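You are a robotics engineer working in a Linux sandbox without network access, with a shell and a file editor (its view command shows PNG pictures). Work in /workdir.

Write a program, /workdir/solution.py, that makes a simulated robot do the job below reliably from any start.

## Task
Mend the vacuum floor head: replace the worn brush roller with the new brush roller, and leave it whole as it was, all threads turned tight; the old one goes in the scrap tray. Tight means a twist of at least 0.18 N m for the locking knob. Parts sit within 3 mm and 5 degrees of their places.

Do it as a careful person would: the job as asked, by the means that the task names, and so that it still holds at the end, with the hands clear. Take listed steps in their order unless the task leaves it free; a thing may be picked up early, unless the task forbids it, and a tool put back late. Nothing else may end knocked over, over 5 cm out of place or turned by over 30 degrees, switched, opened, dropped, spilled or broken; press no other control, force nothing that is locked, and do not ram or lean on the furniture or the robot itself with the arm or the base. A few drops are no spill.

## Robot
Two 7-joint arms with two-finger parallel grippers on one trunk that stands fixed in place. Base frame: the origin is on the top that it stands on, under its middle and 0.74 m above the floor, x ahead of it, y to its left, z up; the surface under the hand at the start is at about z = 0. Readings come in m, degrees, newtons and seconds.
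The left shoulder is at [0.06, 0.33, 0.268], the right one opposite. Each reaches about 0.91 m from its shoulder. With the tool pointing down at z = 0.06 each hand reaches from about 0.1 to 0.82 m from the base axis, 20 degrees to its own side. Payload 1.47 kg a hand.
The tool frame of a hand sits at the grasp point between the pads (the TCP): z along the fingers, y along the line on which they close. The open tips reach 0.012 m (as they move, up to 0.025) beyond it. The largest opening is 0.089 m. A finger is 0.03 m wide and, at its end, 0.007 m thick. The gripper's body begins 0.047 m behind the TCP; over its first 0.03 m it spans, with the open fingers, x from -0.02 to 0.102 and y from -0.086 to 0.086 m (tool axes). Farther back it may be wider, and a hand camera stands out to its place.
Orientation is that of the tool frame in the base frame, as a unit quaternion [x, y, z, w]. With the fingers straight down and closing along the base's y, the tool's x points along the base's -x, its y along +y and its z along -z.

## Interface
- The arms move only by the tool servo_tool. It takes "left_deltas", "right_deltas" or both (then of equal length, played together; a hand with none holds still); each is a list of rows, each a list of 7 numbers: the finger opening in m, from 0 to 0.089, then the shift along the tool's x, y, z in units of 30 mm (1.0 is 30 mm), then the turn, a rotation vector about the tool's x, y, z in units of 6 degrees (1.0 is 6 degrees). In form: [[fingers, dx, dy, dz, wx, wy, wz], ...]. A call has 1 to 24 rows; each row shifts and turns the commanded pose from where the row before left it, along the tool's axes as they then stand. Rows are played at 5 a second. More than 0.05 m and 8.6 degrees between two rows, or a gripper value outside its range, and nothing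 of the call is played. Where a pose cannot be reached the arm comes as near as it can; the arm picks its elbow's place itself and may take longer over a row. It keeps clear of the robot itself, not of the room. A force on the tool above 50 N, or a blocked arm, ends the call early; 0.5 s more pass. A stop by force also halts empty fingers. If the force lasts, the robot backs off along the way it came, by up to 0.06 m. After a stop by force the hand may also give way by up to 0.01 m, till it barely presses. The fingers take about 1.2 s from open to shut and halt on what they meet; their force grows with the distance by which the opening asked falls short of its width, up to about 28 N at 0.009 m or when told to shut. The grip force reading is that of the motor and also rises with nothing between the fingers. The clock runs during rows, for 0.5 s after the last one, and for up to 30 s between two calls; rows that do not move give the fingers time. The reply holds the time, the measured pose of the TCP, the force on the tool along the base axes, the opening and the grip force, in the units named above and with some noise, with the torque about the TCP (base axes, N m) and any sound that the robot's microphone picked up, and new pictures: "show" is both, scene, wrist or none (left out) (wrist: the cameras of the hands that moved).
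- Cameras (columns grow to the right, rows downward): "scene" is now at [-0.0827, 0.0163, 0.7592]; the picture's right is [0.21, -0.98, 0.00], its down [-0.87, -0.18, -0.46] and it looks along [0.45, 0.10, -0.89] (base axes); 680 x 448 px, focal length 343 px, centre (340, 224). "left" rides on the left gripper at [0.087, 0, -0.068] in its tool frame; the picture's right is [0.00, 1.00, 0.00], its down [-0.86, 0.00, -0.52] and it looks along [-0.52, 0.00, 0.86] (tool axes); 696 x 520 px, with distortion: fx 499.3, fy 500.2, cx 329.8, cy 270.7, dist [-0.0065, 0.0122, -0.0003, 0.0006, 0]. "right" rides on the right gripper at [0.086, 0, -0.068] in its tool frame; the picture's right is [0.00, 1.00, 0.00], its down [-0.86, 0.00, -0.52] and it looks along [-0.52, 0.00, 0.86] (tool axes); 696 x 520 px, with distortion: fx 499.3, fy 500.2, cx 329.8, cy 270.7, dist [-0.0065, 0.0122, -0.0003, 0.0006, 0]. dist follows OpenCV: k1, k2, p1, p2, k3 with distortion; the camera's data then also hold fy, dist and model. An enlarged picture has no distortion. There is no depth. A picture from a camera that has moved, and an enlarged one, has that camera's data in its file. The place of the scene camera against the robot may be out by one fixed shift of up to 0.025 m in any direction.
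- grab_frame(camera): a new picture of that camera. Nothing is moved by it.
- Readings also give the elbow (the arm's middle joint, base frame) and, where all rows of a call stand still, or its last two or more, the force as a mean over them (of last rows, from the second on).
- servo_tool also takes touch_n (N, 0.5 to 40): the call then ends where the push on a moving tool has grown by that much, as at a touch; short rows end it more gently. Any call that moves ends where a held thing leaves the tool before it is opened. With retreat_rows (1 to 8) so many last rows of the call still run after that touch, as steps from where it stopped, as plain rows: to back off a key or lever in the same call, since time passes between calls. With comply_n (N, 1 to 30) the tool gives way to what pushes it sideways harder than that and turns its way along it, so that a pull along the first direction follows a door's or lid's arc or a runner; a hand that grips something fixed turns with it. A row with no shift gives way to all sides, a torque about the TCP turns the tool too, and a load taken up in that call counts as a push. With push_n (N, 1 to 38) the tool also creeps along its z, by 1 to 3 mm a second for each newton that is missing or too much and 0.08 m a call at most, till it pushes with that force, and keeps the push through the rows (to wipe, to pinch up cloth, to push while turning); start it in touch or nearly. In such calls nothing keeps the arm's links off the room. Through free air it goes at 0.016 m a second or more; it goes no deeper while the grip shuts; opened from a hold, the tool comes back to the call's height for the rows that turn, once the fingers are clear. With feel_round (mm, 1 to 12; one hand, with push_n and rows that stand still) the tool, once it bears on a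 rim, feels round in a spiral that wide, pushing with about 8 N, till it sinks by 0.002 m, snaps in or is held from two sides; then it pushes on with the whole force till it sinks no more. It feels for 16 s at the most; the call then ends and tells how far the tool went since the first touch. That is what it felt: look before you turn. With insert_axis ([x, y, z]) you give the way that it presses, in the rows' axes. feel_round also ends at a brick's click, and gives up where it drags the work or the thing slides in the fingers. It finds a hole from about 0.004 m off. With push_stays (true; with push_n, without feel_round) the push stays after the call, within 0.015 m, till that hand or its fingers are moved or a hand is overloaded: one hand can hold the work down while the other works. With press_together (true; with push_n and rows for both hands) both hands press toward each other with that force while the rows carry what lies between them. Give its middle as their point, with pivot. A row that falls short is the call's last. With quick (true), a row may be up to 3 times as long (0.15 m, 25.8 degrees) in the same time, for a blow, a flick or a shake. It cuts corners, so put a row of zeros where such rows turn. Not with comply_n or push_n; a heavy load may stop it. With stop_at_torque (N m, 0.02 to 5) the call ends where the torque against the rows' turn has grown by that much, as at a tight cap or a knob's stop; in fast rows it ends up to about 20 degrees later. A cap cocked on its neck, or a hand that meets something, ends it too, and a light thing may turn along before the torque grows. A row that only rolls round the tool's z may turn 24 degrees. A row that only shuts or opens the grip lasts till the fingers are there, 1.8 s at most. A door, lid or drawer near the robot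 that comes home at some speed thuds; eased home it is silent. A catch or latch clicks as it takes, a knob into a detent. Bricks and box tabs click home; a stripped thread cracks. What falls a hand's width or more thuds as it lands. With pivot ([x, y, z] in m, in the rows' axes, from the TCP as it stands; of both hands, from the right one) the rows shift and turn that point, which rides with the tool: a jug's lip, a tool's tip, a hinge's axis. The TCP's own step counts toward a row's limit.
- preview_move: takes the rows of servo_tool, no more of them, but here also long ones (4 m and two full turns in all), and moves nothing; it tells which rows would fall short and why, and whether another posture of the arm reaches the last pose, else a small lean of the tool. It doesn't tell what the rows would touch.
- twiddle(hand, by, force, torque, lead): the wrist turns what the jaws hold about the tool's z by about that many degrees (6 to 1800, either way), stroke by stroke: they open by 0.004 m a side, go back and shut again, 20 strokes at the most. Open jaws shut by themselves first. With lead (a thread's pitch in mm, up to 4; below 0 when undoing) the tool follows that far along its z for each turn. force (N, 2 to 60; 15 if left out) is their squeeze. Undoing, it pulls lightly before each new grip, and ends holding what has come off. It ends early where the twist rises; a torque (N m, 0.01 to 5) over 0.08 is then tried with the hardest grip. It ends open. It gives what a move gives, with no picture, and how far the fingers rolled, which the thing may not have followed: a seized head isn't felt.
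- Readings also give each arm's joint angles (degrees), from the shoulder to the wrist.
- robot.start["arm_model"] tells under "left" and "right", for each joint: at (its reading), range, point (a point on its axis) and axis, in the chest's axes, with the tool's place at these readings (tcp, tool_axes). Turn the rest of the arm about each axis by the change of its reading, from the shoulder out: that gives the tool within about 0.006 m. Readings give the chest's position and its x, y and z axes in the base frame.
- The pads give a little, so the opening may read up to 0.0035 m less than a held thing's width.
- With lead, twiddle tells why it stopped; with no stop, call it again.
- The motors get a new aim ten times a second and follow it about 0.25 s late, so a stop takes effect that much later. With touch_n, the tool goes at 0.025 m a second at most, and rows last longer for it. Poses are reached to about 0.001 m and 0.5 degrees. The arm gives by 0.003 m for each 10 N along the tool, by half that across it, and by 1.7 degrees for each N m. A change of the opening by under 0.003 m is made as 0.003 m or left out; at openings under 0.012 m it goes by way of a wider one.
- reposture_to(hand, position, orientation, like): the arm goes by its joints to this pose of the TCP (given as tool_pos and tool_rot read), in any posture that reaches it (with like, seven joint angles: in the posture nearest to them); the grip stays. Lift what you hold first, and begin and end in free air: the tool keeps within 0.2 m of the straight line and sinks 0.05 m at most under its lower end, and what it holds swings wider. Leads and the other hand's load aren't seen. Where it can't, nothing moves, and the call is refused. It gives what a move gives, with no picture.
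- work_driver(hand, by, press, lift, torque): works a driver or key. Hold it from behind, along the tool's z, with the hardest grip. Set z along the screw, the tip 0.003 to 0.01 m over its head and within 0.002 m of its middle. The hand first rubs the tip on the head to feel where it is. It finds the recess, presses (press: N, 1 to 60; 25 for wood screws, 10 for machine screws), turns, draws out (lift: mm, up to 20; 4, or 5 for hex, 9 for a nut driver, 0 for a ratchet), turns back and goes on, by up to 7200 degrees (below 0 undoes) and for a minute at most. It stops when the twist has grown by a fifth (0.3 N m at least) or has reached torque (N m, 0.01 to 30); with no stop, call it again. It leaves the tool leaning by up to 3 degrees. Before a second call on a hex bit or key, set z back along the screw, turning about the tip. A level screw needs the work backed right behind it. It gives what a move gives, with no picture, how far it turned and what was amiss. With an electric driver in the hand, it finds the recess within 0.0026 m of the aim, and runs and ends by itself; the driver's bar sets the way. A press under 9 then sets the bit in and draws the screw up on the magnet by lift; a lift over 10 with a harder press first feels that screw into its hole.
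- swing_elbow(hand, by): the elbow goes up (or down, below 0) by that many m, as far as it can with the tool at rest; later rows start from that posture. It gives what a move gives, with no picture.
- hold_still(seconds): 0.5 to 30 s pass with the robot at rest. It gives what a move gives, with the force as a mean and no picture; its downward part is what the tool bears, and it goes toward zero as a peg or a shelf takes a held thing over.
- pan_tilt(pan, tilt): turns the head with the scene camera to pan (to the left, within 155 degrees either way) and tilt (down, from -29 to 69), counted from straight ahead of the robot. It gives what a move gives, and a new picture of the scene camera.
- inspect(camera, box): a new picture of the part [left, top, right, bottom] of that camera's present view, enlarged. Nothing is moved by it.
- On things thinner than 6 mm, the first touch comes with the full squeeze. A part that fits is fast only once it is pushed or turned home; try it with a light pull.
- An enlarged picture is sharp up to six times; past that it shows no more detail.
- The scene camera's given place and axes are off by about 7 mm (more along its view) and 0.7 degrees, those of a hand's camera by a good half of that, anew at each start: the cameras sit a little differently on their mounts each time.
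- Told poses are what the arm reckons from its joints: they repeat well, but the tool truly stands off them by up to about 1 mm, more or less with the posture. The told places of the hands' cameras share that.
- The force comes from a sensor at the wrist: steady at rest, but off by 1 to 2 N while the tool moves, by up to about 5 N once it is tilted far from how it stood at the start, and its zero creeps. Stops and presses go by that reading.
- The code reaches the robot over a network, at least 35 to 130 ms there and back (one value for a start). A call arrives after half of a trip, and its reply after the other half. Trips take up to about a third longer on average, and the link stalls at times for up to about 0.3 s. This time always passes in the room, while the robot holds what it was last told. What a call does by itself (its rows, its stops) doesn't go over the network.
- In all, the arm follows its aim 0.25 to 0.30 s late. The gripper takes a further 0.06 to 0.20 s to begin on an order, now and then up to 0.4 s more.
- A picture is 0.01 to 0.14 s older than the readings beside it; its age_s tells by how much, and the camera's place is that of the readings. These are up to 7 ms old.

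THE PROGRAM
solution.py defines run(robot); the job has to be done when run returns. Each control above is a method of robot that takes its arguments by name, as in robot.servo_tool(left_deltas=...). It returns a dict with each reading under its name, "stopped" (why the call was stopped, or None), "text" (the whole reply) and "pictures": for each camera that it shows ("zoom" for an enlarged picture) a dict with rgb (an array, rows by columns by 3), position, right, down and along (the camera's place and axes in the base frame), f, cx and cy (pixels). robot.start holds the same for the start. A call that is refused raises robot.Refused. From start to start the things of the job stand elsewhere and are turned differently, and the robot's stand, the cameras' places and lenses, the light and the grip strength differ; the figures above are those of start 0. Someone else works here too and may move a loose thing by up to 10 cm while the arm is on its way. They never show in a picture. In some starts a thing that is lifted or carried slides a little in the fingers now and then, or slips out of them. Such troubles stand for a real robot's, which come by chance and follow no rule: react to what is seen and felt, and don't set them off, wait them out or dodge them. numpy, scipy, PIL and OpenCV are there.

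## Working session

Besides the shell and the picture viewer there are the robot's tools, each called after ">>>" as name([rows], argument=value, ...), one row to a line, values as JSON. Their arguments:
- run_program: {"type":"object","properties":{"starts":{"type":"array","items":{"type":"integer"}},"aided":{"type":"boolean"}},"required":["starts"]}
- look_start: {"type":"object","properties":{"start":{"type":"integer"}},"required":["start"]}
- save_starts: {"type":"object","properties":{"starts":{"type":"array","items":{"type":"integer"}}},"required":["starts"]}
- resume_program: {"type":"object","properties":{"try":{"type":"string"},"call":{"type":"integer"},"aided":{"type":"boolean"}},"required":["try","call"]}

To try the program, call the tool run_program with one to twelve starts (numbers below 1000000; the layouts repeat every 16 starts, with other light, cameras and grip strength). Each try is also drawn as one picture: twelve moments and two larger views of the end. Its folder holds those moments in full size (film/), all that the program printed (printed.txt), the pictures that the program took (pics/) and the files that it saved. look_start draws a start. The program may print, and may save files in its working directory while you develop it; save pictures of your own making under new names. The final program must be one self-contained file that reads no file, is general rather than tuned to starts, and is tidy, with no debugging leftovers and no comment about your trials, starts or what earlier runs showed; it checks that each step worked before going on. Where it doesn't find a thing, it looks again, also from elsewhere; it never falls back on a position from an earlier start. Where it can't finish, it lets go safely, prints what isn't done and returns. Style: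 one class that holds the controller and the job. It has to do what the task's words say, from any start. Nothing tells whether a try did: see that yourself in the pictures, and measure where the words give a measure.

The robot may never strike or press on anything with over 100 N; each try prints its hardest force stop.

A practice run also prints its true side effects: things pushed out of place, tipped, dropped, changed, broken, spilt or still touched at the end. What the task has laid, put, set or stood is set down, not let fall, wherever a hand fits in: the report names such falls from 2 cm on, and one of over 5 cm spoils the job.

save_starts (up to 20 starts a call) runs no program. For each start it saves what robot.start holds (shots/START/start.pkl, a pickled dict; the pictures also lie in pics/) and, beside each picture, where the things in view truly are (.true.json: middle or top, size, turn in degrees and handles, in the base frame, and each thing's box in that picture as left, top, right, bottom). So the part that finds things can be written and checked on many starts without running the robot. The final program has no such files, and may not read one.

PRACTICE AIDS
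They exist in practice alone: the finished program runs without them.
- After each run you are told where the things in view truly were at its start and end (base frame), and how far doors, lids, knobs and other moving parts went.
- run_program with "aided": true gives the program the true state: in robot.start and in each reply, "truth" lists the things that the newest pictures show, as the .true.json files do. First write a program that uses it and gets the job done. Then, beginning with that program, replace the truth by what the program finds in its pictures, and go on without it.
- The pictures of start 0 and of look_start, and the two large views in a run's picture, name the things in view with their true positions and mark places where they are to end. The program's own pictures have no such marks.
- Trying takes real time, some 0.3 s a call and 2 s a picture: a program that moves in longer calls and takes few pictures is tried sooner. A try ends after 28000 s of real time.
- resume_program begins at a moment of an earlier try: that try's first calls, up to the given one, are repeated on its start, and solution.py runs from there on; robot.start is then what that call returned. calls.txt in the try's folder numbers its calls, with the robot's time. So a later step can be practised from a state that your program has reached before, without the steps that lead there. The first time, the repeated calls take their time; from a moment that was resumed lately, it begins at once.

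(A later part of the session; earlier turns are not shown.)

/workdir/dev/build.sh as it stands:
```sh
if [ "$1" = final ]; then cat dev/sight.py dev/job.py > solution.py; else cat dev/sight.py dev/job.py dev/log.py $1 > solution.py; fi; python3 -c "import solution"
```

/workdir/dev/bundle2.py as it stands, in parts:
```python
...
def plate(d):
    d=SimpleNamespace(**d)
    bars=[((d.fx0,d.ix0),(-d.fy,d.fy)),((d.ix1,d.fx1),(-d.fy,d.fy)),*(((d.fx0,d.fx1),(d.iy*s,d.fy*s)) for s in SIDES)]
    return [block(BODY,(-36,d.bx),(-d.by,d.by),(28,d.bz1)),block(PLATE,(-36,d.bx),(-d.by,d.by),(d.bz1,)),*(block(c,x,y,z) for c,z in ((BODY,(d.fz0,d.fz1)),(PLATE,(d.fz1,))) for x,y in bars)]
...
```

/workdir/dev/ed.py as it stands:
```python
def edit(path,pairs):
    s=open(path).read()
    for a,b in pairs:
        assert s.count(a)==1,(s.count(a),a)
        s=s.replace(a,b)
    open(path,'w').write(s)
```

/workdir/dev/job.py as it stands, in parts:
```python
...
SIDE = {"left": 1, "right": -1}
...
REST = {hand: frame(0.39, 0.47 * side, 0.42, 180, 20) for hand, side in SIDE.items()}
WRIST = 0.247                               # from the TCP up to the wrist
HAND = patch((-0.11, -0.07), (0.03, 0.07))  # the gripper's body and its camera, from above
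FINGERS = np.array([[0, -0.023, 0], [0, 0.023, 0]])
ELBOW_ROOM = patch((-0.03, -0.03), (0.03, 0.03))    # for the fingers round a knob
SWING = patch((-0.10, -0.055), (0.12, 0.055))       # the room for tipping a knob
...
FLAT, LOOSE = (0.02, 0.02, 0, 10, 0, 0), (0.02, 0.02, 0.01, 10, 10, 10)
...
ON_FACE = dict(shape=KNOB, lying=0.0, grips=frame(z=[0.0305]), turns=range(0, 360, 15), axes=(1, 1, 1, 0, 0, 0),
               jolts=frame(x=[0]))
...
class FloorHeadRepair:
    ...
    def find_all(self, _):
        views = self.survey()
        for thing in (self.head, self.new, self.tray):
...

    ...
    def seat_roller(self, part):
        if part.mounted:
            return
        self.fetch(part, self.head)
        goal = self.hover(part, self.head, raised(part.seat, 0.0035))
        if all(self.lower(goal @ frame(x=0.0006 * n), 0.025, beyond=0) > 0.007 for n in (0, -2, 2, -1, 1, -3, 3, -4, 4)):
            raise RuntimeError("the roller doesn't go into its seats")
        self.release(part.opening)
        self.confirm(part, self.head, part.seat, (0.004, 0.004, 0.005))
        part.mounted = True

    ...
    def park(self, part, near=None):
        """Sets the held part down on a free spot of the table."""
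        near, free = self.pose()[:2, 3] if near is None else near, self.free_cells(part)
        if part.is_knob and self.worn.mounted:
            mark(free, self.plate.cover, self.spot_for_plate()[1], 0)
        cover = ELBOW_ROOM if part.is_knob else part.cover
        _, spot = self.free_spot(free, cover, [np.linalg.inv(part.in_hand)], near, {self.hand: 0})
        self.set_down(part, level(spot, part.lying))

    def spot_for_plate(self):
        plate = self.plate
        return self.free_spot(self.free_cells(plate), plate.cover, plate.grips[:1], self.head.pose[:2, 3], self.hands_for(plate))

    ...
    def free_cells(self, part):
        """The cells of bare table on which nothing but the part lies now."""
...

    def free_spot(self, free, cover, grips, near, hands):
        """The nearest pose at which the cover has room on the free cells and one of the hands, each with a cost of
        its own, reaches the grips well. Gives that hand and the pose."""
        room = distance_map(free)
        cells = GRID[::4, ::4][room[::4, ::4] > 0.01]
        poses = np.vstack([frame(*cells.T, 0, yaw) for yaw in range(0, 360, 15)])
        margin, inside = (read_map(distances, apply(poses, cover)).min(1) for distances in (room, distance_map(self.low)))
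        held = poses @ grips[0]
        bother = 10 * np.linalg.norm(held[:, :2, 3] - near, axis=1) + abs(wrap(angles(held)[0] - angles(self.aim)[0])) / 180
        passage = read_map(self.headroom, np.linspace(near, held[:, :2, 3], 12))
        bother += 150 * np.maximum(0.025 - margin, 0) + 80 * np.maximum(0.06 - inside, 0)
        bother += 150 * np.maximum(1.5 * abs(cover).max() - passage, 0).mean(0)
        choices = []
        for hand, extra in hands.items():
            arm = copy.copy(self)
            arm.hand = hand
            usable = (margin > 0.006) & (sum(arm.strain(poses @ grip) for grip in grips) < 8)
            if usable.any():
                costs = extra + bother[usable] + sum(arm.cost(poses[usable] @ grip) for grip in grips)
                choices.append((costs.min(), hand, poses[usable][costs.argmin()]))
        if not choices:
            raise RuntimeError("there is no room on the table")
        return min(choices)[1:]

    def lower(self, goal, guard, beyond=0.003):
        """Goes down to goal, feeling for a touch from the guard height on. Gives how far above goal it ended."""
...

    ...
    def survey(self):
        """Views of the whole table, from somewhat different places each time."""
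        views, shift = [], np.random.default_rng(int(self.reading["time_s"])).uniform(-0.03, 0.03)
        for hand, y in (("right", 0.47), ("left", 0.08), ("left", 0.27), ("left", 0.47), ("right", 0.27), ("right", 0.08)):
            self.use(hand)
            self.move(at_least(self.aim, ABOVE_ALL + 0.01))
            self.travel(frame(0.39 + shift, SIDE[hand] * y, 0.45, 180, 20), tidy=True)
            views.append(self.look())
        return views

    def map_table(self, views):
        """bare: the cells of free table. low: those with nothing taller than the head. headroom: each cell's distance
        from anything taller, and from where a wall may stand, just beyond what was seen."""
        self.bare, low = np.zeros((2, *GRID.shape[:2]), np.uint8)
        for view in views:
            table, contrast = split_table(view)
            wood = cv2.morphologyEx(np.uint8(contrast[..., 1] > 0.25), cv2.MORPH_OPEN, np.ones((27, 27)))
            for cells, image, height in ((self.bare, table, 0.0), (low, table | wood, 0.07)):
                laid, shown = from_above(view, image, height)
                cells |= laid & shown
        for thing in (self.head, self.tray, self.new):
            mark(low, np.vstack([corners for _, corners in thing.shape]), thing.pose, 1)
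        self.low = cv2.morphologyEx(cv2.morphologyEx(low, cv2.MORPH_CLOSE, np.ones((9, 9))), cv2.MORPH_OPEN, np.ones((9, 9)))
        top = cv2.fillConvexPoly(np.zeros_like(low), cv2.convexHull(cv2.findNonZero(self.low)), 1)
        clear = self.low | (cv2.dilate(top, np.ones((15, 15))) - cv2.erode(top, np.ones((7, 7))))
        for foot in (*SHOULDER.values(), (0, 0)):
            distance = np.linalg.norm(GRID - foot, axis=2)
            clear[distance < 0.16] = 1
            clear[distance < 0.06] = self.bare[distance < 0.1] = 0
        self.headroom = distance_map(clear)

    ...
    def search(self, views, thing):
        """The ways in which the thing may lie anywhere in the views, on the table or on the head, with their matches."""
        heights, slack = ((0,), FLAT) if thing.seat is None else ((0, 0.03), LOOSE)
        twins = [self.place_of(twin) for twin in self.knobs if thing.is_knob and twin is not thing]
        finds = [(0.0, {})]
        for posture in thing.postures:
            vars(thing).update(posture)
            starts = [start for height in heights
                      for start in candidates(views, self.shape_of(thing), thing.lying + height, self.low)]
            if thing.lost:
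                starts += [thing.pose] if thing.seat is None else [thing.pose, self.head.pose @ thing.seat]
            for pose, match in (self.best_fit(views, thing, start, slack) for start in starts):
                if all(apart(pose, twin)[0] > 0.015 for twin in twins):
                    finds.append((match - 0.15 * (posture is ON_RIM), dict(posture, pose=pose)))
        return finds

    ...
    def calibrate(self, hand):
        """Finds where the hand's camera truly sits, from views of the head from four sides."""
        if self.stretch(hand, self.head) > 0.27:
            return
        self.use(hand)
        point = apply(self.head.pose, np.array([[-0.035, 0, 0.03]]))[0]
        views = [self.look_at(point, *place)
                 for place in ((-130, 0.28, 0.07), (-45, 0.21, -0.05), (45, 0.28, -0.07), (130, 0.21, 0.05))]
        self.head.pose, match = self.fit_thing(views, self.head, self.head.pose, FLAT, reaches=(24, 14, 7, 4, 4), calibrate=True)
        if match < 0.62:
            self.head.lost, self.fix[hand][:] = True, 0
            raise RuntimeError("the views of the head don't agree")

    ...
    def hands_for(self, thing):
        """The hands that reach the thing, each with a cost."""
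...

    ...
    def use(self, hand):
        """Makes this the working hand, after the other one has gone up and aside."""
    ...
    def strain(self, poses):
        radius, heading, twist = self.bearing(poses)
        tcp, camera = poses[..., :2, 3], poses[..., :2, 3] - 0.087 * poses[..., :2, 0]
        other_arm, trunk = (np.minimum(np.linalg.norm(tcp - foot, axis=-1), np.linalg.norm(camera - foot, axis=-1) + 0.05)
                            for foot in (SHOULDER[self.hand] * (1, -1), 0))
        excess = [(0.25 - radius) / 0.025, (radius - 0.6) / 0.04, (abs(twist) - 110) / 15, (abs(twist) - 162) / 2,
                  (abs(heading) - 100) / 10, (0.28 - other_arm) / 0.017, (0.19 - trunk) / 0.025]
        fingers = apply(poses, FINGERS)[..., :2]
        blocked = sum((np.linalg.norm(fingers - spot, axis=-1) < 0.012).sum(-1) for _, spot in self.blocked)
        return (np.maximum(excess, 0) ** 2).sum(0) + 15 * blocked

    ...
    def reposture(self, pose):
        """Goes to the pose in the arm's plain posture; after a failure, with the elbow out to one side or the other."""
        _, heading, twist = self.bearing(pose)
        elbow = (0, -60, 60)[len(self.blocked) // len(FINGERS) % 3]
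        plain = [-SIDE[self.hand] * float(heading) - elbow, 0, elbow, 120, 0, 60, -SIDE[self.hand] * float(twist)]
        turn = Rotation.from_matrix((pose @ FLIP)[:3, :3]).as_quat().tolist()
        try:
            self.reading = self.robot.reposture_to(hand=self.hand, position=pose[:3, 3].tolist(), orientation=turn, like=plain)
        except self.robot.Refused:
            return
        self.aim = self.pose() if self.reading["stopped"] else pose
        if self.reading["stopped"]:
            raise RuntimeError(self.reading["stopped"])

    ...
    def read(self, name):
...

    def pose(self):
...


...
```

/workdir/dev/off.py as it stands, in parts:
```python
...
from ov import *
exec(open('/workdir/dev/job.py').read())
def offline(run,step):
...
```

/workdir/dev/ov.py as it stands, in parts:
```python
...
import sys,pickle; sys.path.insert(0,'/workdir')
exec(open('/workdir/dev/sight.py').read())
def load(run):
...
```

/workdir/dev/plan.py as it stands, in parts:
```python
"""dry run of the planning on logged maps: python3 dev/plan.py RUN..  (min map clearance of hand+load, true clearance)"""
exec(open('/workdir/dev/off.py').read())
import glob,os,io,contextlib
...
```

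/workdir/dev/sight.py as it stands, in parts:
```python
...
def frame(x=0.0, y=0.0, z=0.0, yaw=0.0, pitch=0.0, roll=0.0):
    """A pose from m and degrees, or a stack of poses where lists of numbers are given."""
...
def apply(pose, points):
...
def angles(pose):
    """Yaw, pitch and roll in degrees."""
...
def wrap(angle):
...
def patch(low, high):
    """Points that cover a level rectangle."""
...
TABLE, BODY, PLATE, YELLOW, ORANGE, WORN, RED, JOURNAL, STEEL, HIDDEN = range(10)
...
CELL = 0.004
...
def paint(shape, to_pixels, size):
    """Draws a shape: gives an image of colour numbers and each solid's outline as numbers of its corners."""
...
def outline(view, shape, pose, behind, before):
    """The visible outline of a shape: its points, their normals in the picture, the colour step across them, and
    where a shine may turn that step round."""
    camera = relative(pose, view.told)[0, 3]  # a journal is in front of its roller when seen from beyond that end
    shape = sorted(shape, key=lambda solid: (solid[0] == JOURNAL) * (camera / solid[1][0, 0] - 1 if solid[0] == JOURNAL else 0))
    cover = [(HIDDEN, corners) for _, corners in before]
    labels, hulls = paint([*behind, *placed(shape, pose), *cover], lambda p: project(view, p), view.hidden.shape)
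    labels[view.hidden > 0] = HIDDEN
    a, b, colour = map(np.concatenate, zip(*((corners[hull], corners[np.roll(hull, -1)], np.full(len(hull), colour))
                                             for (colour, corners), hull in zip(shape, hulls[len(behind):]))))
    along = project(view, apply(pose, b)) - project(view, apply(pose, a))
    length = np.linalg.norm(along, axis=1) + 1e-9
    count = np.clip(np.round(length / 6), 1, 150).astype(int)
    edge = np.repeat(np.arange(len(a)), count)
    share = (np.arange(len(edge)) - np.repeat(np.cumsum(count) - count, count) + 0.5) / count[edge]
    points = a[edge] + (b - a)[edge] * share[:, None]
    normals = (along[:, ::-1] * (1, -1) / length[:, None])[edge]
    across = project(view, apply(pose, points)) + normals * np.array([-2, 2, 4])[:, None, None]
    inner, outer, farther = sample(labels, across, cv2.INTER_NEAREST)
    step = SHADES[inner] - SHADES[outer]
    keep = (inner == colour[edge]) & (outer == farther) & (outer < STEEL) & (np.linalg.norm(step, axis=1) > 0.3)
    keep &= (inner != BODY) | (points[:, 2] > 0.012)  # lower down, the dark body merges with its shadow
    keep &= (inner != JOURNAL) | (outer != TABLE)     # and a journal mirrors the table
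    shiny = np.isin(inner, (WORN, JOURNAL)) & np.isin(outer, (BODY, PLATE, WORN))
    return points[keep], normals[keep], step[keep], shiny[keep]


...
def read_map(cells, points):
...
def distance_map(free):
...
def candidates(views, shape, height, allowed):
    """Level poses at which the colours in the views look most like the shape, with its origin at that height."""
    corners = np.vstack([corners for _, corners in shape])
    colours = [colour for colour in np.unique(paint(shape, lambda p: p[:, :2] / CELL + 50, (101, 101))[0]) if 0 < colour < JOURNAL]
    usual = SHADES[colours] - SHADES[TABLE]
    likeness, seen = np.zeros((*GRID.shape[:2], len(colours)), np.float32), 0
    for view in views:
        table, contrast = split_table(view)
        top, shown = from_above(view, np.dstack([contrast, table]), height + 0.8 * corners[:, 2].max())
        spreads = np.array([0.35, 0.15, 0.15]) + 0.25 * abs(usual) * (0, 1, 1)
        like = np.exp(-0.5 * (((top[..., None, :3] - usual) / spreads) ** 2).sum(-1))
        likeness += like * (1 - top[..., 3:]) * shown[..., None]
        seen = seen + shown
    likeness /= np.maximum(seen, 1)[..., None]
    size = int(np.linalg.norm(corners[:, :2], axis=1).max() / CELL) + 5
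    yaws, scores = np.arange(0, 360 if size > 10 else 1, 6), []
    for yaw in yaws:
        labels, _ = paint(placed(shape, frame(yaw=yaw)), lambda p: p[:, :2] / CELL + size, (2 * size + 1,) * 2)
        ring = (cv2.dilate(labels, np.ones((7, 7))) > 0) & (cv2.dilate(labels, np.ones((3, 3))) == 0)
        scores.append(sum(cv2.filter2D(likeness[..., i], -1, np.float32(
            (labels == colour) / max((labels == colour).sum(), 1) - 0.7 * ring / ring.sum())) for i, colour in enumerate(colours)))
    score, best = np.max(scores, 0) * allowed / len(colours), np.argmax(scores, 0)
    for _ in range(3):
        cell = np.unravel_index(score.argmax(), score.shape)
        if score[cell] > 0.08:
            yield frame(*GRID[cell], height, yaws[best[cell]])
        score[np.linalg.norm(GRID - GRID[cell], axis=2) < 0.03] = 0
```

```bash
cd /workdir; cp dev/sight.py dev/sight_036.bak; cp dev/job.py dev/job_036.bak; cat > /tmp/e.py <<'E'
import sys; sys.path.insert(0,'/workdir/dev')
from ed import edit
edit('/workdir/dev/sight.py',[
("""    shape = sorted(shape, key=lambda solid: (solid[0] == JOURNAL) * (camera / solid[1][0, 0] - 1 if solid[0] == JOURNAL else 0))
""","""    shape = sorted(shape, key=lambda solid: camera / solid[1][0, 0] - 1 if solid[0] == JOURNAL else 0)
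"""),
("""    colours = [colour for colour in np.unique(paint(shape, lambda p: p[:, :2] / CELL + 50, (101, 101))[0]) if 0 < colour < JOURNAL]
""","""    labels, _ = paint(shape, lambda p: p[:, :2] / CELL + 50, (101, 101))
    colours = [colour for colour in np.unique(labels) if TABLE < colour < JOURNAL]
"""),
("""        scores.append(sum(cv2.filter2D(likeness[..., i], -1, np.float32(
            (labels == colour) / max((labels == colour).sum(), 1) - 0.7 * ring / ring.sum())) for i, colour in enumerate(colours)))
""","""        kernels = [(labels == colour) / max((labels == colour).sum(), 1) - 0.7 * ring / ring.sum() for colour in colours]
        scores.append(sum(cv2.filter2D(likeness[..., i], -1, np.float32(kernel)) for i, kernel in enumerate(kernels)))
""".replace("        kernels = [(labels == colour) / max((labels == colour).sum(), 1) - 0.7 * ring / ring.sum() for colour in colours]\n",
"        kernels = [(labels == c) / max((labels == c).sum(), 1) - 0.7 * ring / ring.sum() for c in colours]\n")),
])
edit('/workdir/dev/job.py',[
("""        if all(self.lower(goal @ frame(x=0.0006 * n), 0.025, beyond=0) > 0.007 for n in (0, -2, 2, -1, 1, -3, 3, -4, 4)):""",
"""        shifts = frame(x=0.0006 * np.array([0, -2, 2, -1, 1, -3, 3, -4, 4]))
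        if all(self.lower(goal @ shift, 0.025, beyond=0) > 0.007 for shift in shifts):"""),
("""        plate = self.plate
        return self.free_spot(self.free_cells(plate), plate.cover, plate.grips[:1], self.head.pose[:2, 3], self.hands_for(plate))""",
"""        plate, near = self.plate, self.head.pose[:2, 3]
        return self.free_spot(self.free_cells(plate), plate.cover, plate.grips[:1], near, self.hands_for(plate))"""),
("""        margin, inside = (read_map(distances, apply(poses, cover)).min(1) for distances in (room, distance_map(self.low)))
""","""        covered = apply(poses, cover)
        margin, inside = read_map(room, covered).min(1), read_map(distance_map(self.low), covered).min(1)
"""),
("""        bother = 10 * np.linalg.norm(held[:, :2, 3] - near, axis=1) + abs(wrap(angles(held)[0] - angles(self.aim)[0])) / 180
        passage = read_map(self.headroom, np.linspace(near, held[:, :2, 3], 12))
""","""        passage = read_map(self.headroom, np.linspace(near, held[:, :2, 3], 12))
        bother = 10 * np.linalg.norm(held[:, :2, 3] - near, axis=1)
        bother += abs(wrap(angles(held)[0] - angles(self.aim)[0])) / 180
"""),
("""        for hand, y in (("right", 0.47), ("left", 0.08), ("left", 0.27), ("left", 0.47), ("right", 0.27), ("right", 0.08)):
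            self.use(hand)
""","""        for y in (-0.47, 0.08, 0.27, 0.47, -0.27, -0.08):
            self.use("left" if y > 0 else "right")
"""),
("frame(0.39 + shift, SIDE[hand] * y, 0.45, 180, 20)","frame(0.39 + shift, y, 0.45, 180, 20)"),
("""        self.low = cv2.morphologyEx(cv2.morphologyEx(low, cv2.MORPH_CLOSE, np.ones((9, 9))), cv2.MORPH_OPEN, np.ones((9, 9)))
""","""        low = cv2.morphologyEx(low, cv2.MORPH_CLOSE, np.ones((9, 9)))
        self.low = cv2.morphologyEx(low, cv2.MORPH_OPEN, np.ones((9, 9)))
"""),
("The ways in which the thing may lie anywhere in the views, on the table or on the head, with their matches.","The ways in which the thing may lie in the views, on the table or on the head, with their matches."),
("""self.head.pose, FLAT, reaches=(24, 14, 7, 4, 4), calibrate=True)""","""self.head.pose, FLAT,
                                               reaches=(24, 14, 7, 4, 4), calibrate=True)"""),
("""        other_arm, trunk = (np.minimum(np.linalg.norm(tcp - foot, axis=-1), np.linalg.norm(camera - foot, axis=-1) + 0.05)
""","""        other_arm, trunk = (np.minimum(np.linalg.norm(tcp - foot, axis=-1),
                                       np.linalg.norm(camera - foot, axis=-1) + 0.05)
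"""),
("""self.robot.reposture_to(hand=self.hand, position=pose[:3, 3].tolist(), orientation=turn, like=plain)""",
"""self.robot.reposture_to(hand=self.hand, position=pose[:3, 3].tolist(), orientation=turn,
                                                   like=plain)"""),
("""WRIST = 0.247                               # from the TCP up to the wrist
HAND = patch((-0.11, -0.07), (0.03, 0.07))  # the gripper's body and its camera, from above
""","""WRIST = 0.247                                       # from the TCP up to the wrist
HAND = patch((-0.11, -0.07), (0.03, 0.07))          # the gripper's body and its camera, from above
"""),
("ELBOW_ROOM = patch((-0.03, -0.03), (0.03, 0.03))    # for the fingers round a knob","KNOB_ROOM = patch((-0.03, -0.03), (0.03, 0.03))     # the room for the fingers round a knob"),
("cover = ELBOW_ROOM if","cover = KNOB_ROOM if"),
])
E
python3 /tmp/e.py; sh dev/build.sh final; awk 'length>120 {print FILENAME": "FNR": "length": "$0}' solution.py; sed -n 328,362p solution.py; grep -n "open(\|truth\|print(" solution.py; wc solution.py
python3 - <<'E'
import ast,re
s=open('/workdir/solution.py').read(); t=ast.parse(s)
names=[n.name for n in ast.walk(t) if isinstance(n,ast.FunctionDef)]+[x.id for n in t.body if isinstance(n,ast.Assign) for g in n.targets for x in ast.walk(g) if isinstance(x,ast.Name)]
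print([n for n in names if len(re.findall(r'\b'+n+r'\b',s))<2])
E
python3 - <<'E'
# the tidied vision must give the same answers as before
import sys,pickle; sys.path.insert(0,'/workdir/dev')
import numpy as np, cv2
old={}; exec(open('/workdir/dev/sight_036.bak').read()+open('/workdir/dev/job_036.bak').read(),old)
new={}; exec(open('/workdir/solution.py').read(),new)
pics,_=pickle.load(open('/workdir/runs/036_start93/log.pkl','rb'))
from types import SimpleNamespace as N
out=[]
for g in (old,new):
    J=g['FloorHeadRepair'](N(start={},Refused=KeyError))
    views=[g['make_view']({**q['pic'],'rgb':cv2.imdecode(q['pic']['rgb'],1)},q['pose'],q['gap'],np.zeros(6)) for q in pics[:6]]
    J.survey=lambda:views; J.find_all(None); J.hand='right'; J.aim=g['REST']['right']
    out.append([J.head.pose,J.new.pose,J.tray.pose,J.headroom,J.spot_for_plate()[1]])
print([float(abs(a-b).max()) for a,b in zip(*out)])
E
```

```text
        score[np.linalg.norm(GRID - GRID[cell], axis=2) < 0.03] = 0


# --------------------------------------------------------------------------------------------------- the robot

FLIP = np.diag([-1.0, 1.0, -1.0, 1.0])      # between a hand's pose and the robot's tool frame
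SIDE = {"left": 1, "right": -1}
SHOULDER = {hand: np.array([0.06, 0.33 * side]) for hand, side in SIDE.items()}
REST = {hand: frame(0.39, 0.47 * side, 0.42, 180, 20) for hand, side in SIDE.items()}
WRIST = 0.247                                       # from the TCP up to the wrist
HAND = patch((-0.11, -0.07), (0.03, 0.07))          # the gripper's body and its camera, from above
FINGERS = np.array([[0, -0.023, 0], [0, 0.023, 0]])
KNOB_ROOM = patch((-0.03, -0.03), (0.03, 0.03))     # the room for the fingers round a knob
SWING = patch((-0.10, -0.055), (0.12, 0.055))       # the room for tipping a knob
OPEN = 0.089
CARRY, HOVER = 0.10, 0.17                   # heights of the TCP on its way, with and without a load
ABOVE_ALL = 0.32                            # from this height on, the hand passes over whatever stands on the table
DEEPEST = 0.0455                            # with the TCP any lower, the fingers land on the roller trough's walls
STROKE = 144                                # the wrist turns a knob from this far on one side to the other
LEAD = 0.001 / 360                          # the studs' thread, m a degree
UNTHREADED = 0.0063                         # a knob's height over its seat when it only rests on the thread
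TIGHT, TIGHT_ENOUGH = 0.31, 0.27            # N m
GIVE = 0.0004                               # the arm's give along the tool, m a newton
FLAT, LOOSE = (0.02, 0.02, 0, 10, 0, 0), (0.02, 0.02, 0.01, 10, 10, 10)
WEAK, FOUND, SURE = 0.2, 0.33, 0.55         # matches of a fit
ON_FACE = dict(shape=KNOB, lying=0.0, grips=frame(z=[0.0305]), turns=range(0, 360, 15), axes=(1, 1, 1, 0, 0, 0),
               jolts=frame(x=[0]))
ON_RIM = dict(shape=KNOB_ON_RIM, lying=0.0125, grips=frame(z=[0.0235]), turns=(0, 180), axes=(1, 1, 1, 1, 0, 0),
              jolts=frame(yaw=[0, 45, 90, 135]))


class FloorHeadRepair:
    """One hand works at a time. A step that goes wrong raises RuntimeError; it is then tried again from wherever
    the things have got to."""

412:        print("Not done: " + "; ".join(name for name, *_ in steps) if steps else "The floor head is mended.")
424:                print(f"While trying to {name}: {trouble}")
767:                print(f"While letting go: {trouble}")
 1132  6896 59676 solution.py
['__init__']
[0.0, 0.0, 0.0, 0.0, 0.0]
```

```bash
cd /workdir; cat > /tmp/e.py <<'E'
import sys; sys.path.insert(0,'/workdir/dev')
from ed import edit
edit('/workdir/dev/job.py',[
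("""FLIP = np.diag([-1.0, 1.0, -1.0, 1.0])      # between""","""FLIP = np.diag([-1.0, 1.0, -1.0, 1.0])              # between"""),
("""tipping a knob
OPEN = 0.089""","""tipping a knob

OPEN = 0.089"""),
("""# matches of a fit
ON_FACE""","""# matches of a fit

# The two ways in which a loose knob may lie.
ON_FACE"""),
])
E
python3 /tmp/e.py; sh dev/build.sh final; md5sum solution.py; cp solution.py dev/final_037.py
```

```text
45937855aa88bd2f85144ab6f710e616  solution.py
```

>>> run_program(starts=[112,113,114,115,116,117,118,119,120,121,122,123])

```text
start 112: the program ran to its end; ended at 941 s after 565 calls; force stops 0; side effects: none; picture: runs/037_start112/film.png
truly, at the start (base frame, m): vacuum floor head middle [0.306, 0.059, 0.024], turned -137.0 degrees; new brush roller middle [0.344, 0.428, 0.018], turned -146.0 degrees; sole plate middle [0.284, 0.083, 0.037], turned -137.0 degrees; locking knob middle [0.352, 0.084, 0.039], turned -137.0 degrees; locking knob middle [0.278, 0.016, 0.039], turned -137.0 degrees; worn brush roller middle [0.264, 0.105, 0.026], turned -137.0 degrees; scrap tray top [0.4, -0.26, 0.004], turned -90.0 degrees; leaflet middle [0.655, 0.117, 0.133], turned -90.0 degrees; brush rest middle [0.412, 0.333, 0.013], turned -84.0 degrees; scrap tray middle [0.4, -0.26, 0.015], turned -90.0 degrees; motor filters box middle [0.43, 0.64, 0.07], turned -78.0 degrees; wheel wax tin lid middle [0.41, -0.42, 0.027], turned -90.0 degrees
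truly, at the end (base frame, m): vacuum floor head middle [0.277, 0.056, 0.024], turned -155.0 degrees; new brush roller middle [0.251, 0.112, 0.026], turned 25.0 degrees; sole plate middle [0.263, 0.086, 0.037], turned -155.0 degrees; locking knob middle [0.328, 0.066, 0.039], turned 109.0 degrees; locking knob middle [0.237, 0.023, 0.039], turned -97.0 degrees; worn brush roller middle [0.394, -0.263, 0.022], turned 180.0 degrees; scrap tray top [0.4, -0.26, 0.004], turned -90.0 degrees; motor filters box middle [0.43, 0.64, 0.07], turned -78.0 degrees; wheel wax tin lid middle [0.41, -0.42, 0.027], turned -90.0 degrees; wheel wax tin middle [0.41, -0.42, 0.013], turned -90.0 degrees; brush rest middle [0.412, 0.333, 0.013], turned -84.0 degrees
The floor head is mended.

start 113: the program ran to its end; ended at 994 s after 620 calls; force stops 0; side effects: none; picture: runs/037_start113/film.png
truly, at the start (base frame, m): vacuum floor head middle [0.396, 0.097, 0.024], turned -99.0 degrees; new brush roller middle [0.239, 0.385, 0.024], turned 102.0 degrees; sole plate middle [0.363, 0.102, 0.037], turned -99.0 degrees; locking knob middle [0.416, 0.145, 0.039], turned -99.0 degrees; locking knob middle [0.401, 0.046, 0.039], turned -99.0 degrees; worn brush roller middle [0.334, 0.107, 0.026], turned -99.0 degrees; scrap tray top [0.4, -0.26, 0.004], turned -90.0 degrees; scrap tray middle [0.4, -0.26, 0.015], turned -90.0 degrees; brush rest middle [0.266, 0.317, 0.013], turned -91.0 degrees; leaflet middle [0.66, 0.199, 0.133], turned -91.0 degrees; wheel wax tin lid middle [0.41, -0.42, 0.027], turned -90.0 degrees; wheel wax tin middle [0.41, -0.42, 0.013], turned -90.0 degrees
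truly, at the end (base frame, m): vacuum floor head middle [0.394, 0.098, 0.024], turned -103.0 degrees; new brush roller middle [0.333, 0.111, 0.026], turned -103.0 degrees; sole plate middle [0.362, 0.106, 0.037], turned -103.0 degrees; locking knob middle [0.417, 0.144, 0.039], turned 106.0 degrees; locking knob middle [0.395, 0.047, 0.039], turned -2.0 degrees; worn brush roller middle [0.401, -0.265, 0.022], turned -180.0 degrees; scrap tray top [0.4, -0.26, 0.004], turned -90.0 degrees; motor filters box middle [0.43, 0.64, 0.07], turned -78.0 degrees; wheel wax tin lid middle [0.41, -0.42, 0.027], turned -90.0 degrees; wheel wax tin middle [0.41, -0.42, 0.013], turned -90.0 degrees
While trying to screw the second locking knob on tight: the second locking knob isn't where it was
The floor head is mended.

start 114: the program ran to its end; ended at 970 s after 609 calls; force stops 0; side effects: none; picture: runs/037_start114/film.png
truly, at the start (base frame, m): vacuum floor head middle [0.301, 0.09, 0.024], turned -133.0 degrees; new brush roller middle [0.37, 0.495, 0.018], turned -154.0 degrees; sole plate middle [0.277, 0.113, 0.037], turned -133.0 degrees; locking knob middle [0.345, 0.118, 0.039], turned -133.0 degrees; locking knob middle [0.276, 0.045, 0.039], turned -133.0 degrees; worn brush roller middle [0.255, 0.133, 0.026], turned -133.0 degrees; scrap tray top [0.4, -0.26, 0.004], turned -90.0 degrees; leaflet middle [0.61, 0.039, 0.133], turned -86.0 degrees; brush rest middle [0.39, 0.335, 0.013], turned -90.0 degrees; scrap tray middle [0.4, -0.26, 0.015], turned -90.0 degrees; motor filters box middle [0.43, 0.64, 0.07], turned -78.0 degrees
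truly, at the end (base frame, m): vacuum floor head middle [0.301, 0.091, 0.024], turned -139.0 degrees; new brush roller middle [0.259, 0.138, 0.026], turned -139.0 degrees; sole plate middle [0.279, 0.115, 0.037], turned -139.0 degrees; locking knob middle [0.346, 0.114, 0.039], turned 78.0 degrees; locking knob middle [0.271, 0.048, 0.039], turned -99.0 degrees; worn brush roller middle [0.399, -0.263, 0.022], turned 180.0 degrees; scrap tray top [0.4, -0.26, 0.004], turned -90.0 degrees; motor filters box middle [0.43, 0.64, 0.07], turned -78.0 degrees; wheel wax tin lid middle [0.41, -0.42, 0.027], turned -90.0 degrees; wheel wax tin middle [0.41, -0.42, 0.013], turned -90.0 degrees; brush rest middle [0.39, 0.335, 0.013], turned -90.0 degrees
The floor head is mended.

start 115: the program ran to its end; ended at 935 s after 627 calls; force stops 0; side effects: none; picture: runs/037_start115/film.png
truly, at the start (base frame, m): vacuum floor head middle [0.308, 0.078, 0.024], turned -128.0 degrees; new brush roller middle [0.211, 0.454, 0.018], turned 170.0 degrees; sole plate middle [0.282, 0.099, 0.037], turned -128.0 degrees; locking knob middle [0.349, 0.11, 0.039], turned -128.0 degrees; locking knob middle [0.287, 0.031, 0.039], turned -128.0 degrees; worn brush roller middle [0.258, 0.117, 0.026], turned -128.0 degrees; scrap tray top [0.35, -0.26, 0.004], turned -90.0 degrees; leaflet middle [0.622, 0.147, 0.133], turned -90.0 degrees; brush rest middle [0.34, 0.335, 0.013], turned -90.0 degrees; scrap tray middle [0.35, -0.26, 0.015], turned -90.0 degrees; motor filters box middle [0.38, 0.64, 0.07], turned -78.0 degrees
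truly, at the end (base frame, m): vacuum floor head middle [0.306, 0.079, 0.024], turned -125.0 degrees; new brush roller middle [0.255, 0.116, 0.026], turned -125.0 degrees; sole plate middle [0.349, -0.15, 0.009], turned 180.0 degrees; locking knob middle [0.429, -0.035, 0.007], turned -140.0 degrees; locking knob middle [0.173, -0.068, 0.007], turned 110.0 degrees; worn brush roller middle [0.351, -0.265, 0.022], turned 180.0 degrees; scrap tray top [0.35, -0.26, 0.004], turned -90.0 degrees; motor filters box middle [0.38, 0.64, 0.07], turned -78.0 degrees; wheel wax tin lid middle [0.36, -0.42, 0.027], turned -90.0 degrees; wheel wax tin middle [0.36, -0.42, 0.013], turned -90.0 degrees; brush rest middle [0.34, 0.335, 0.013], turned -90.0 degrees
While trying to put the sole plate back: the sole plate isn't where it was
While trying to put the sole plate back: the sole plate isn't where it was
While trying to put the sole plate back: the sole plate isn't where it was
While trying to put the sole plate back: the sole plate isn't where it was
While trying to put the sole plate back: the sole plate isn't where it was
While trying to put the sole plate back: the sole plate isn't where it was
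While trying to put the sole plate back: the sole plate isn't where it was
While trying to put the sole plate back: the sole plate isn't where it was
While trying to put the sole plate back: the sole plate isn't where it was
While trying to put the sole plate back: the sole plate isn't where it was
While trying to put the sole plate back: the sole plate isn't where it was
While trying to put the sole plate back: the sole plate isn't where it was
Not done: put the sole plate back; screw the first locking knob on tight; screw the second locking knob on tight

start 116: the program ran to its end; ended at 1158 s after 739 calls; force stops 0; side effects: none; picture: runs/037_start116/film.png
truly, at the start (base frame, m): vacuum floor head middle [0.332, 0.113, 0.024], turned -100.0 degrees; new brush roller middle [0.311, 0.447, 0.022], turned 131.0 degrees; sole plate middle [0.299, 0.119, 0.037], turned -100.0 degrees; locking knob middle [0.353, 0.16, 0.039], turned -100.0 degrees; locking knob middle [0.336, 0.062, 0.039], turned -100.0 degrees; worn brush roller middle [0.27, 0.124, 0.026], turned -100.0 degrees; scrap tray top [0.4, -0.26, 0.004], turned -90.0 degrees; brush rest middle [0.373, 0.338, 0.013], turned -89.0 degrees; leaflet middle [0.632, 0.208, 0.133], turned -100.0 degrees; motor filters box middle [0.43, 0.64, 0.07], turned -78.0 degrees; scrap tray middle [0.4, -0.26, 0.015], turned -90.0 degrees
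truly, at the end (base frame, m): vacuum floor head middle [0.326, 0.118, 0.024], turned -106.0 degrees; new brush roller middle [0.265, 0.134, 0.026], turned -106.0 degrees; sole plate middle [0.294, 0.127, 0.037], turned -106.0 degrees; locking knob middle [0.351, 0.163, 0.039], turned -8.0 degrees; locking knob middle [0.324, 0.066, 0.039], turned 117.0 degrees; worn brush roller middle [0.4, -0.263, 0.022], turned 180.0 degrees; scrap tray top [0.4, -0.26, 0.004], turned -90.0 degrees; motor filters box middle [0.43, 0.64, 0.07], turned -78.0 degrees; wheel wax tin lid middle [0.41, -0.42, 0.027], turned -90.0 degrees; wheel wax tin middle [0.41, -0.42, 0.013], turned -90.0 degrees; brush rest middle [0.373, 0.338, 0.013], turned -89.0 degrees
While trying to screw the first locking knob on tight: the first locking knob slipped out of the fingers
While trying to screw the first locking knob on tight: it doesn't take the thread
While trying to screw the first locking knob on tight: the first locking knob isn't where it was
The floor head is mended.

start 117: the program ran to its end; ended at 956 s after 572 calls; force stops 0; side effects: none; picture: runs/037_start117/film.png
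truly, at the start (base frame, m): vacuum floor head middle [0.189, 0.065, 0.024], turned -86.0 degrees; new brush roller middle [0.381, 0.202, 0.022], turned 103.0 degrees; sole plate middle [0.155, 0.062, 0.037], turned -86.0 degrees; locking knob middle [0.197, 0.115, 0.039], turned -86.0 degrees; locking knob middle [0.205, 0.016, 0.039], turned -86.0 degrees; worn brush roller middle [0.126, 0.06, 0.026], turned -86.0 degrees; scrap tray top [0.35, -0.26, 0.004], turned -90.0 degrees; leaflet middle [0.579, 0.104, 0.133], turned -92.0 degrees; brush rest middle [0.325, 0.306, 0.013], turned -85.0 degrees; scrap tray middle [0.35, -0.26, 0.015], turned -90.0 degrees; wheel wax tin lid middle [0.36, -0.42, 0.027], turned -90.0 degrees; motor filters box middle [0.38, 0.64, 0.07], turned -78.0 degrees; wheel wax tin middle [0.36, -0.42, 0.013], turned -90.0 degrees
truly, at the end (base frame, m): vacuum floor head middle [0.187, 0.065, 0.024], turned -92.0 degrees; new brush roller middle [0.124, 0.067, 0.026], turned -92.0 degrees; sole plate middle [0.153, 0.067, 0.037], turned -93.0 degrees; locking knob middle [0.201, 0.114, 0.039], turned -88.0 degrees; locking knob middle [0.197, 0.014, 0.039], turned -146.0 degrees; worn brush roller middle [0.349, -0.257, 0.022], turned 0.0 degrees; scrap tray top [0.35, -0.26, 0.004], turned -90.0 degrees; motor filters box middle [0.38, 0.64, 0.07], turned -78.0 degrees; wheel wax tin lid middle [0.36, -0.42, 0.027], turned -90.0 degrees; wheel wax tin middle [0.36, -0.42, 0.013], turned -90.0 degrees
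The floor head is mended.

start 118: the program ran to its end; ended at 1615 s after 1056 calls; force stops 0; side effects: none; picture: runs/037_start118/film.png
truly, at the start (base frame, m): vacuum floor head middle [0.2, 0.099, 0.024], turned -66.0 degrees; new brush roller middle [0.341, 0.471, 0.018], turned 148.0 degrees; sole plate middle [0.17, 0.085, 0.037], turned -66.0 degrees; locking knob middle [0.191, 0.15, 0.039], turned -66.0 degrees; locking knob middle [0.232, 0.059, 0.039], turned -66.0 degrees; worn brush roller middle [0.143, 0.073, 0.026], turned -66.0 degrees; scrap tray top [0.3, -0.26, 0.004], turned -90.0 degrees; leaflet middle [0.574, 0.087, 0.133], turned -89.0 degrees; motor filters box middle [0.33, 0.64, 0.07], turned -78.0 degrees; brush rest middle [0.29, 0.335, 0.013], turned -90.0 degrees; scrap tray middle [0.3, -0.26, 0.015], turned -90.0 degrees
truly, at the end (base frame, m): vacuum floor head middle [0.193, 0.103, 0.024], turned -73.0 degrees; new brush roller middle [0.133, 0.085, 0.026], turned 107.0 degrees; sole plate middle [0.16, 0.094, 0.037], turned -73.0 degrees; locking knob middle [0.19, 0.155, 0.039], turned 158.0 degrees; locking knob middle [0.219, 0.059, 0.039], turned 1.0 degrees; worn brush roller middle [0.3, -0.255, 0.022], turned 1.0 degrees; scrap tray top [0.3, -0.26, 0.004], turned -90.0 degrees; motor filters box middle [0.33, 0.64, 0.07], turned -78.0 degrees; wheel wax tin lid middle [0.31, -0.42, 0.027], turned -90.0 degrees; wheel wax tin middle [0.31, -0.42, 0.013], turned -90.0 degrees; brush rest middle [0.29, 0.335, 0.013], turned -90.0 degrees
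While trying to put the sole plate back: the sole plate isn't where it was
While trying to put the sole plate back: the sole plate has been moved
While trying to put the sole plate back: the sole plate has been moved
While trying to put the sole plate back: the sole plate has been moved
While trying to put the sole plate back: the sole plate has been moved
While trying to put the sole plate back: the sole plate has been moved
While trying to put the sole plate back: the sole plate has been moved
While trying to put the sole plate back: the sole plate has been moved
While trying to put the sole plate back: the sole plate has been moved
While trying to put the sole plate back: the sole plate has been moved
The floor head is mended.

start 119: the program ran to its end; ended at 898 s after 566 calls; force stops 0; side effects: none; picture: runs/037_start119/film.png
truly, at the start (base frame, m): vacuum floor head middle [0.234, 0.079, 0.024], turned -81.0 degrees; new brush roller middle [0.371, 0.403, 0.023], turned -113.0 degrees; sole plate middle [0.201, 0.074, 0.037], turned -81.0 degrees; locking knob middle [0.238, 0.131, 0.039], turned -81.0 degrees; locking knob middle [0.255, 0.032, 0.039], turned -81.0 degrees; worn brush roller middle [0.172, 0.069, 0.026], turned -81.0 degrees; scrap tray top [0.3, -0.26, 0.004], turned -90.0 degrees; leaflet middle [0.56, 0.085, 0.133], turned -87.0 degrees; brush rest middle [0.296, 0.337, 0.013], turned -101.0 degrees; scrap tray middle [0.3, -0.26, 0.015], turned -90.0 degrees
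truly, at the end (base frame, m): vacuum floor head middle [0.235, 0.079, 0.024], turned -82.0 degrees; new brush roller middle [0.172, 0.07, 0.026], turned -82.0 degrees; sole plate middle [0.202, 0.074, 0.037], turned -81.0 degrees; locking knob middle [0.24, 0.131, 0.039], turned 131.0 degrees; locking knob middle [0.254, 0.032, 0.039], turned 9.0 degrees; worn brush roller middle [0.3, -0.256, 0.022], turned 0.0 degrees; scrap tray top [0.3, -0.26, 0.004], turned -90.0 degrees; motor filters box middle [0.33, 0.64, 0.07], turned -78.0 degrees; wheel wax tin lid middle [0.31, -0.42, 0.027], turned -90.0 degrees; wheel wax tin middle [0.31, -0.42, 0.013], turned -90.0 degrees; brush rest middle [0.296, 0.337, 0.013], turned -101.0 degrees
The floor head is mended.

start 120: the program ran to its end; ended at 901 s after 515 calls; force stops 0; side effects: none; picture: runs/037_start120/film.png
truly, at the start (base frame, m): vacuum floor head middle [0.313, -0.375, 0.024], turned -55.0 degrees; new brush roller middle [0.241, 0.099, 0.022], turned 84.0 degrees; sole plate middle [0.285, -0.394, 0.037], turned -55.0 degrees; locking knob middle [0.294, -0.327, 0.039], turned -55.0 degrees; locking knob middle [0.352, -0.409, 0.039], turned -55.0 degrees; worn brush roller middle [0.261, -0.411, 0.026], turned -55.0 degrees; scrap tray top [0.35, -0.61, 0.004], turned -90.0 degrees; brush rest middle [0.275, 0.002, 0.013], turned -60.0 degrees; leaflet middle [0.585, -0.307, 0.133], turned -91.0 degrees; motor filters box middle [0.38, 0.29, 0.07], turned -78.0 degrees; wheel wax tin lid middle [0.36, -0.77, 0.027], turned -90.0 degrees; wheel wax tin middle [0.36, -0.77, 0.013], turned -90.0 degrees; scrap tray middle [0.35, -0.61, 0.015], turned -90.0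 degrees
truly, at the end (base frame, m): vacuum floor head middle [0.297, -0.375, 0.024], turned -67.0 degrees; new brush roller middle [0.239, -0.398, 0.026], turned -67.0 degrees; sole plate middle [0.265, -0.387, 0.037], turned -67.0 degrees; locking knob middle [0.289, -0.324, 0.039], turned 79.0 degrees; locking knob middle [0.328, -0.416, 0.039], turned -52.0 degrees; worn brush roller middle [0.349, -0.605, 0.022], turned 0.0 degrees; scrap tray top [0.35, -0.61, 0.004], turned -90.0 degrees; motor filters box middle [0.38, 0.29, 0.07], turned -78.0 degrees; leaflet middle [0.585, -0.307, 0.133], turned -91.0 degrees; scrap tray middle [0.35, -0.61, 0.015], turned -90.0 degrees
The floor head is mended.

start 121: the program ran to its end; ended at 948 s after 578 calls; force stops 0; side effects: none; picture: runs/037_start121/film.png
truly, at the start (base frame, m): vacuum floor head middle [0.25, 0.099, 0.024], turned -114.0 degrees; new brush roller middle [0.486, 0.497, 0.018], turned -17.0 degrees; sole plate middle [0.219, 0.113, 0.037], turned -114.0 degrees; locking knob middle [0.282, 0.14, 0.039], turned -114.0 degrees; locking knob middle [0.241, 0.048, 0.039], turned -114.0 degrees; worn brush roller middle [0.192, 0.125, 0.026], turned -114.0 degrees; scrap tray top [0.4, -0.26, 0.004], turned -90.0 degrees; brush rest middle [0.39, 0.335, 0.013], turned -90.0 degrees; leaflet middle [0.628, 0.155, 0.133], turned -90.0 degrees; motor filters box middle [0.43, 0.64, 0.07], turned -78.0 degrees; scrap tray middle [0.4, -0.26, 0.015], turned -90.0 degrees
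truly, at the end (base frame, m): vacuum floor head middle [0.247, 0.102, 0.024], turned -116.0 degrees; new brush roller middle [0.19, 0.129, 0.026], turned 64.0 degrees; sole plate middle [0.216, 0.116, 0.037], turned -116.0 degrees; locking knob middle [0.28, 0.141, 0.039], turned -61.0 degrees; locking knob middle [0.236, 0.051, 0.039], turned -39.0 degrees; worn brush roller middle [0.4, -0.265, 0.022], turned 180.0 degrees; scrap tray top [0.4, -0.26, 0.004], turned -90.0 degrees; motor filters box middle [0.43, 0.64, 0.07], turned -78.0 degrees; wheel wax tin lid middle [0.41, -0.42, 0.027], turned -90.0 degrees; wheel wax tin middle [0.41, -0.42, 0.013], turned -90.0 degrees; brush rest middle [0.39, 0.335, 0.013], turned -90.0 degrees
While trying to lay the new roller in its seats: the new brush roller doesn't sit in its place
The floor head is mended.

start 122: the program ran to its end; ended at 986 s after 619 calls; force stops 0; side effects: none; picture: runs/037_start122/film.png
truly, at the start (base frame, m): vacuum floor head middle [0.193, 0.066, 0.024], turned -86.0 degrees; new brush roller middle [0.355, 0.421, 0.018], turned 173.0 degrees; sole plate middle [0.16, 0.063, 0.037], turned -86.0 degrees; locking knob middle [0.202, 0.117, 0.039], turned -86.0 degrees; locking knob middle [0.209, 0.017, 0.039], turned -86.0 degrees; worn brush roller middle [0.13, 0.061, 0.026], turned -86.0 degrees; scrap tray top [0.35, -0.31, 0.004], turned -90.0 degrees; leaflet middle [0.484, -0.032, 0.133], turned -89.0 degrees; brush rest middle [0.34, 0.285, 0.013], turned -90.0 degrees; motor filters box middle [0.38, 0.59, 0.07], turned -78.0 degrees; scrap tray middle [0.35, -0.31, 0.015], turned -90.0 degrees
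truly, at the end (base frame, m): vacuum floor head middle [0.191, 0.064, 0.024], turned -90.0 degrees; new brush roller middle [0.129, 0.064, 0.026], turned 90.0 degrees; sole plate middle [0.157, 0.064, 0.037], turned -89.0 degrees; locking knob middle [0.203, 0.115, 0.039], turned -86.0 degrees; locking knob middle [0.204, 0.015, 0.039], turned 10.0 degrees; worn brush roller middle [0.349, -0.309, 0.022], turned 1.0 degrees; scrap tray top [0.35, -0.31, 0.004], turned -90.0 degrees; motor filters box middle [0.38, 0.59, 0.07], turned -78.0 degrees; wheel wax tin lid middle [0.36, -0.47, 0.027], turned -90.0 degrees; wheel wax tin middle [0.36, -0.47, 0.013], turned -90.0 degrees; scrap tray middle [0.35, -0.31, 0.015], turned -90.0 degrees
While trying to put the worn roller in the scrap tray: the worn brush roller slipped out of the fingers
The floor head is mended.

start 123: the program ran to its end; ended at 974 s after 605 calls; force stops 0; side effects: none; picture: runs/037_start123/film.png
truly, at the start (base frame, m): vacuum floor head middle [0.309, 0.067, 0.024], turned -128.0 degrees; new brush roller middle [0.296, 0.47, 0.018], turned 5.0 degrees; sole plate middle [0.283, 0.087, 0.037], turned -128.0 degrees; locking knob middle [0.35, 0.098, 0.039], turned -128.0 degrees; locking knob middle [0.288, 0.02, 0.039], turned -128.0 degrees; worn brush roller middle [0.26, 0.106, 0.026], turned -128.0 degrees; scrap tray top [0.4, -0.26, 0.004], turned -90.0 degrees; leaflet middle [0.577, 0.02, 0.133], turned -90.0 degrees; brush rest middle [0.39, 0.335, 0.013], turned -90.0 degrees; scrap tray middle [0.4, -0.26, 0.015], turned -90.0 degrees; motor filters box middle [0.43, 0.64, 0.07], turned -78.0 degrees
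truly, at the end (base frame, m): vacuum floor head middle [0.31, 0.064, 0.024], turned -132.0 degrees; new brush roller middle [0.264, 0.105, 0.026], turned -132.0 degrees; sole plate middle [0.285, 0.086, 0.037], turned -132.0 degrees; locking knob middle [0.353, 0.092, 0.039], turned 172.0 degrees; locking knob middle [0.286, 0.018, 0.039], turned 73.0 degrees; worn brush roller middle [0.401, -0.264, 0.022], turned 180.0 degrees; scrap tray top [0.4, -0.26, 0.004], turned -90.0 degrees; motor filters box middle [0.43, 0.64, 0.07], turned -78.0 degrees; wheel wax tin lid middle [0.41, -0.42, 0.027], turned -90.0 degrees; wheel wax tin middle [0.41, -0.42, 0.013], turned -90.0 degrees; brush rest middle [0.39, 0.335, 0.013], turned -90.0 degrees
While trying to lay the new roller in its seats: the new brush roller doesn't sit in its place
The floor head is mended.
```

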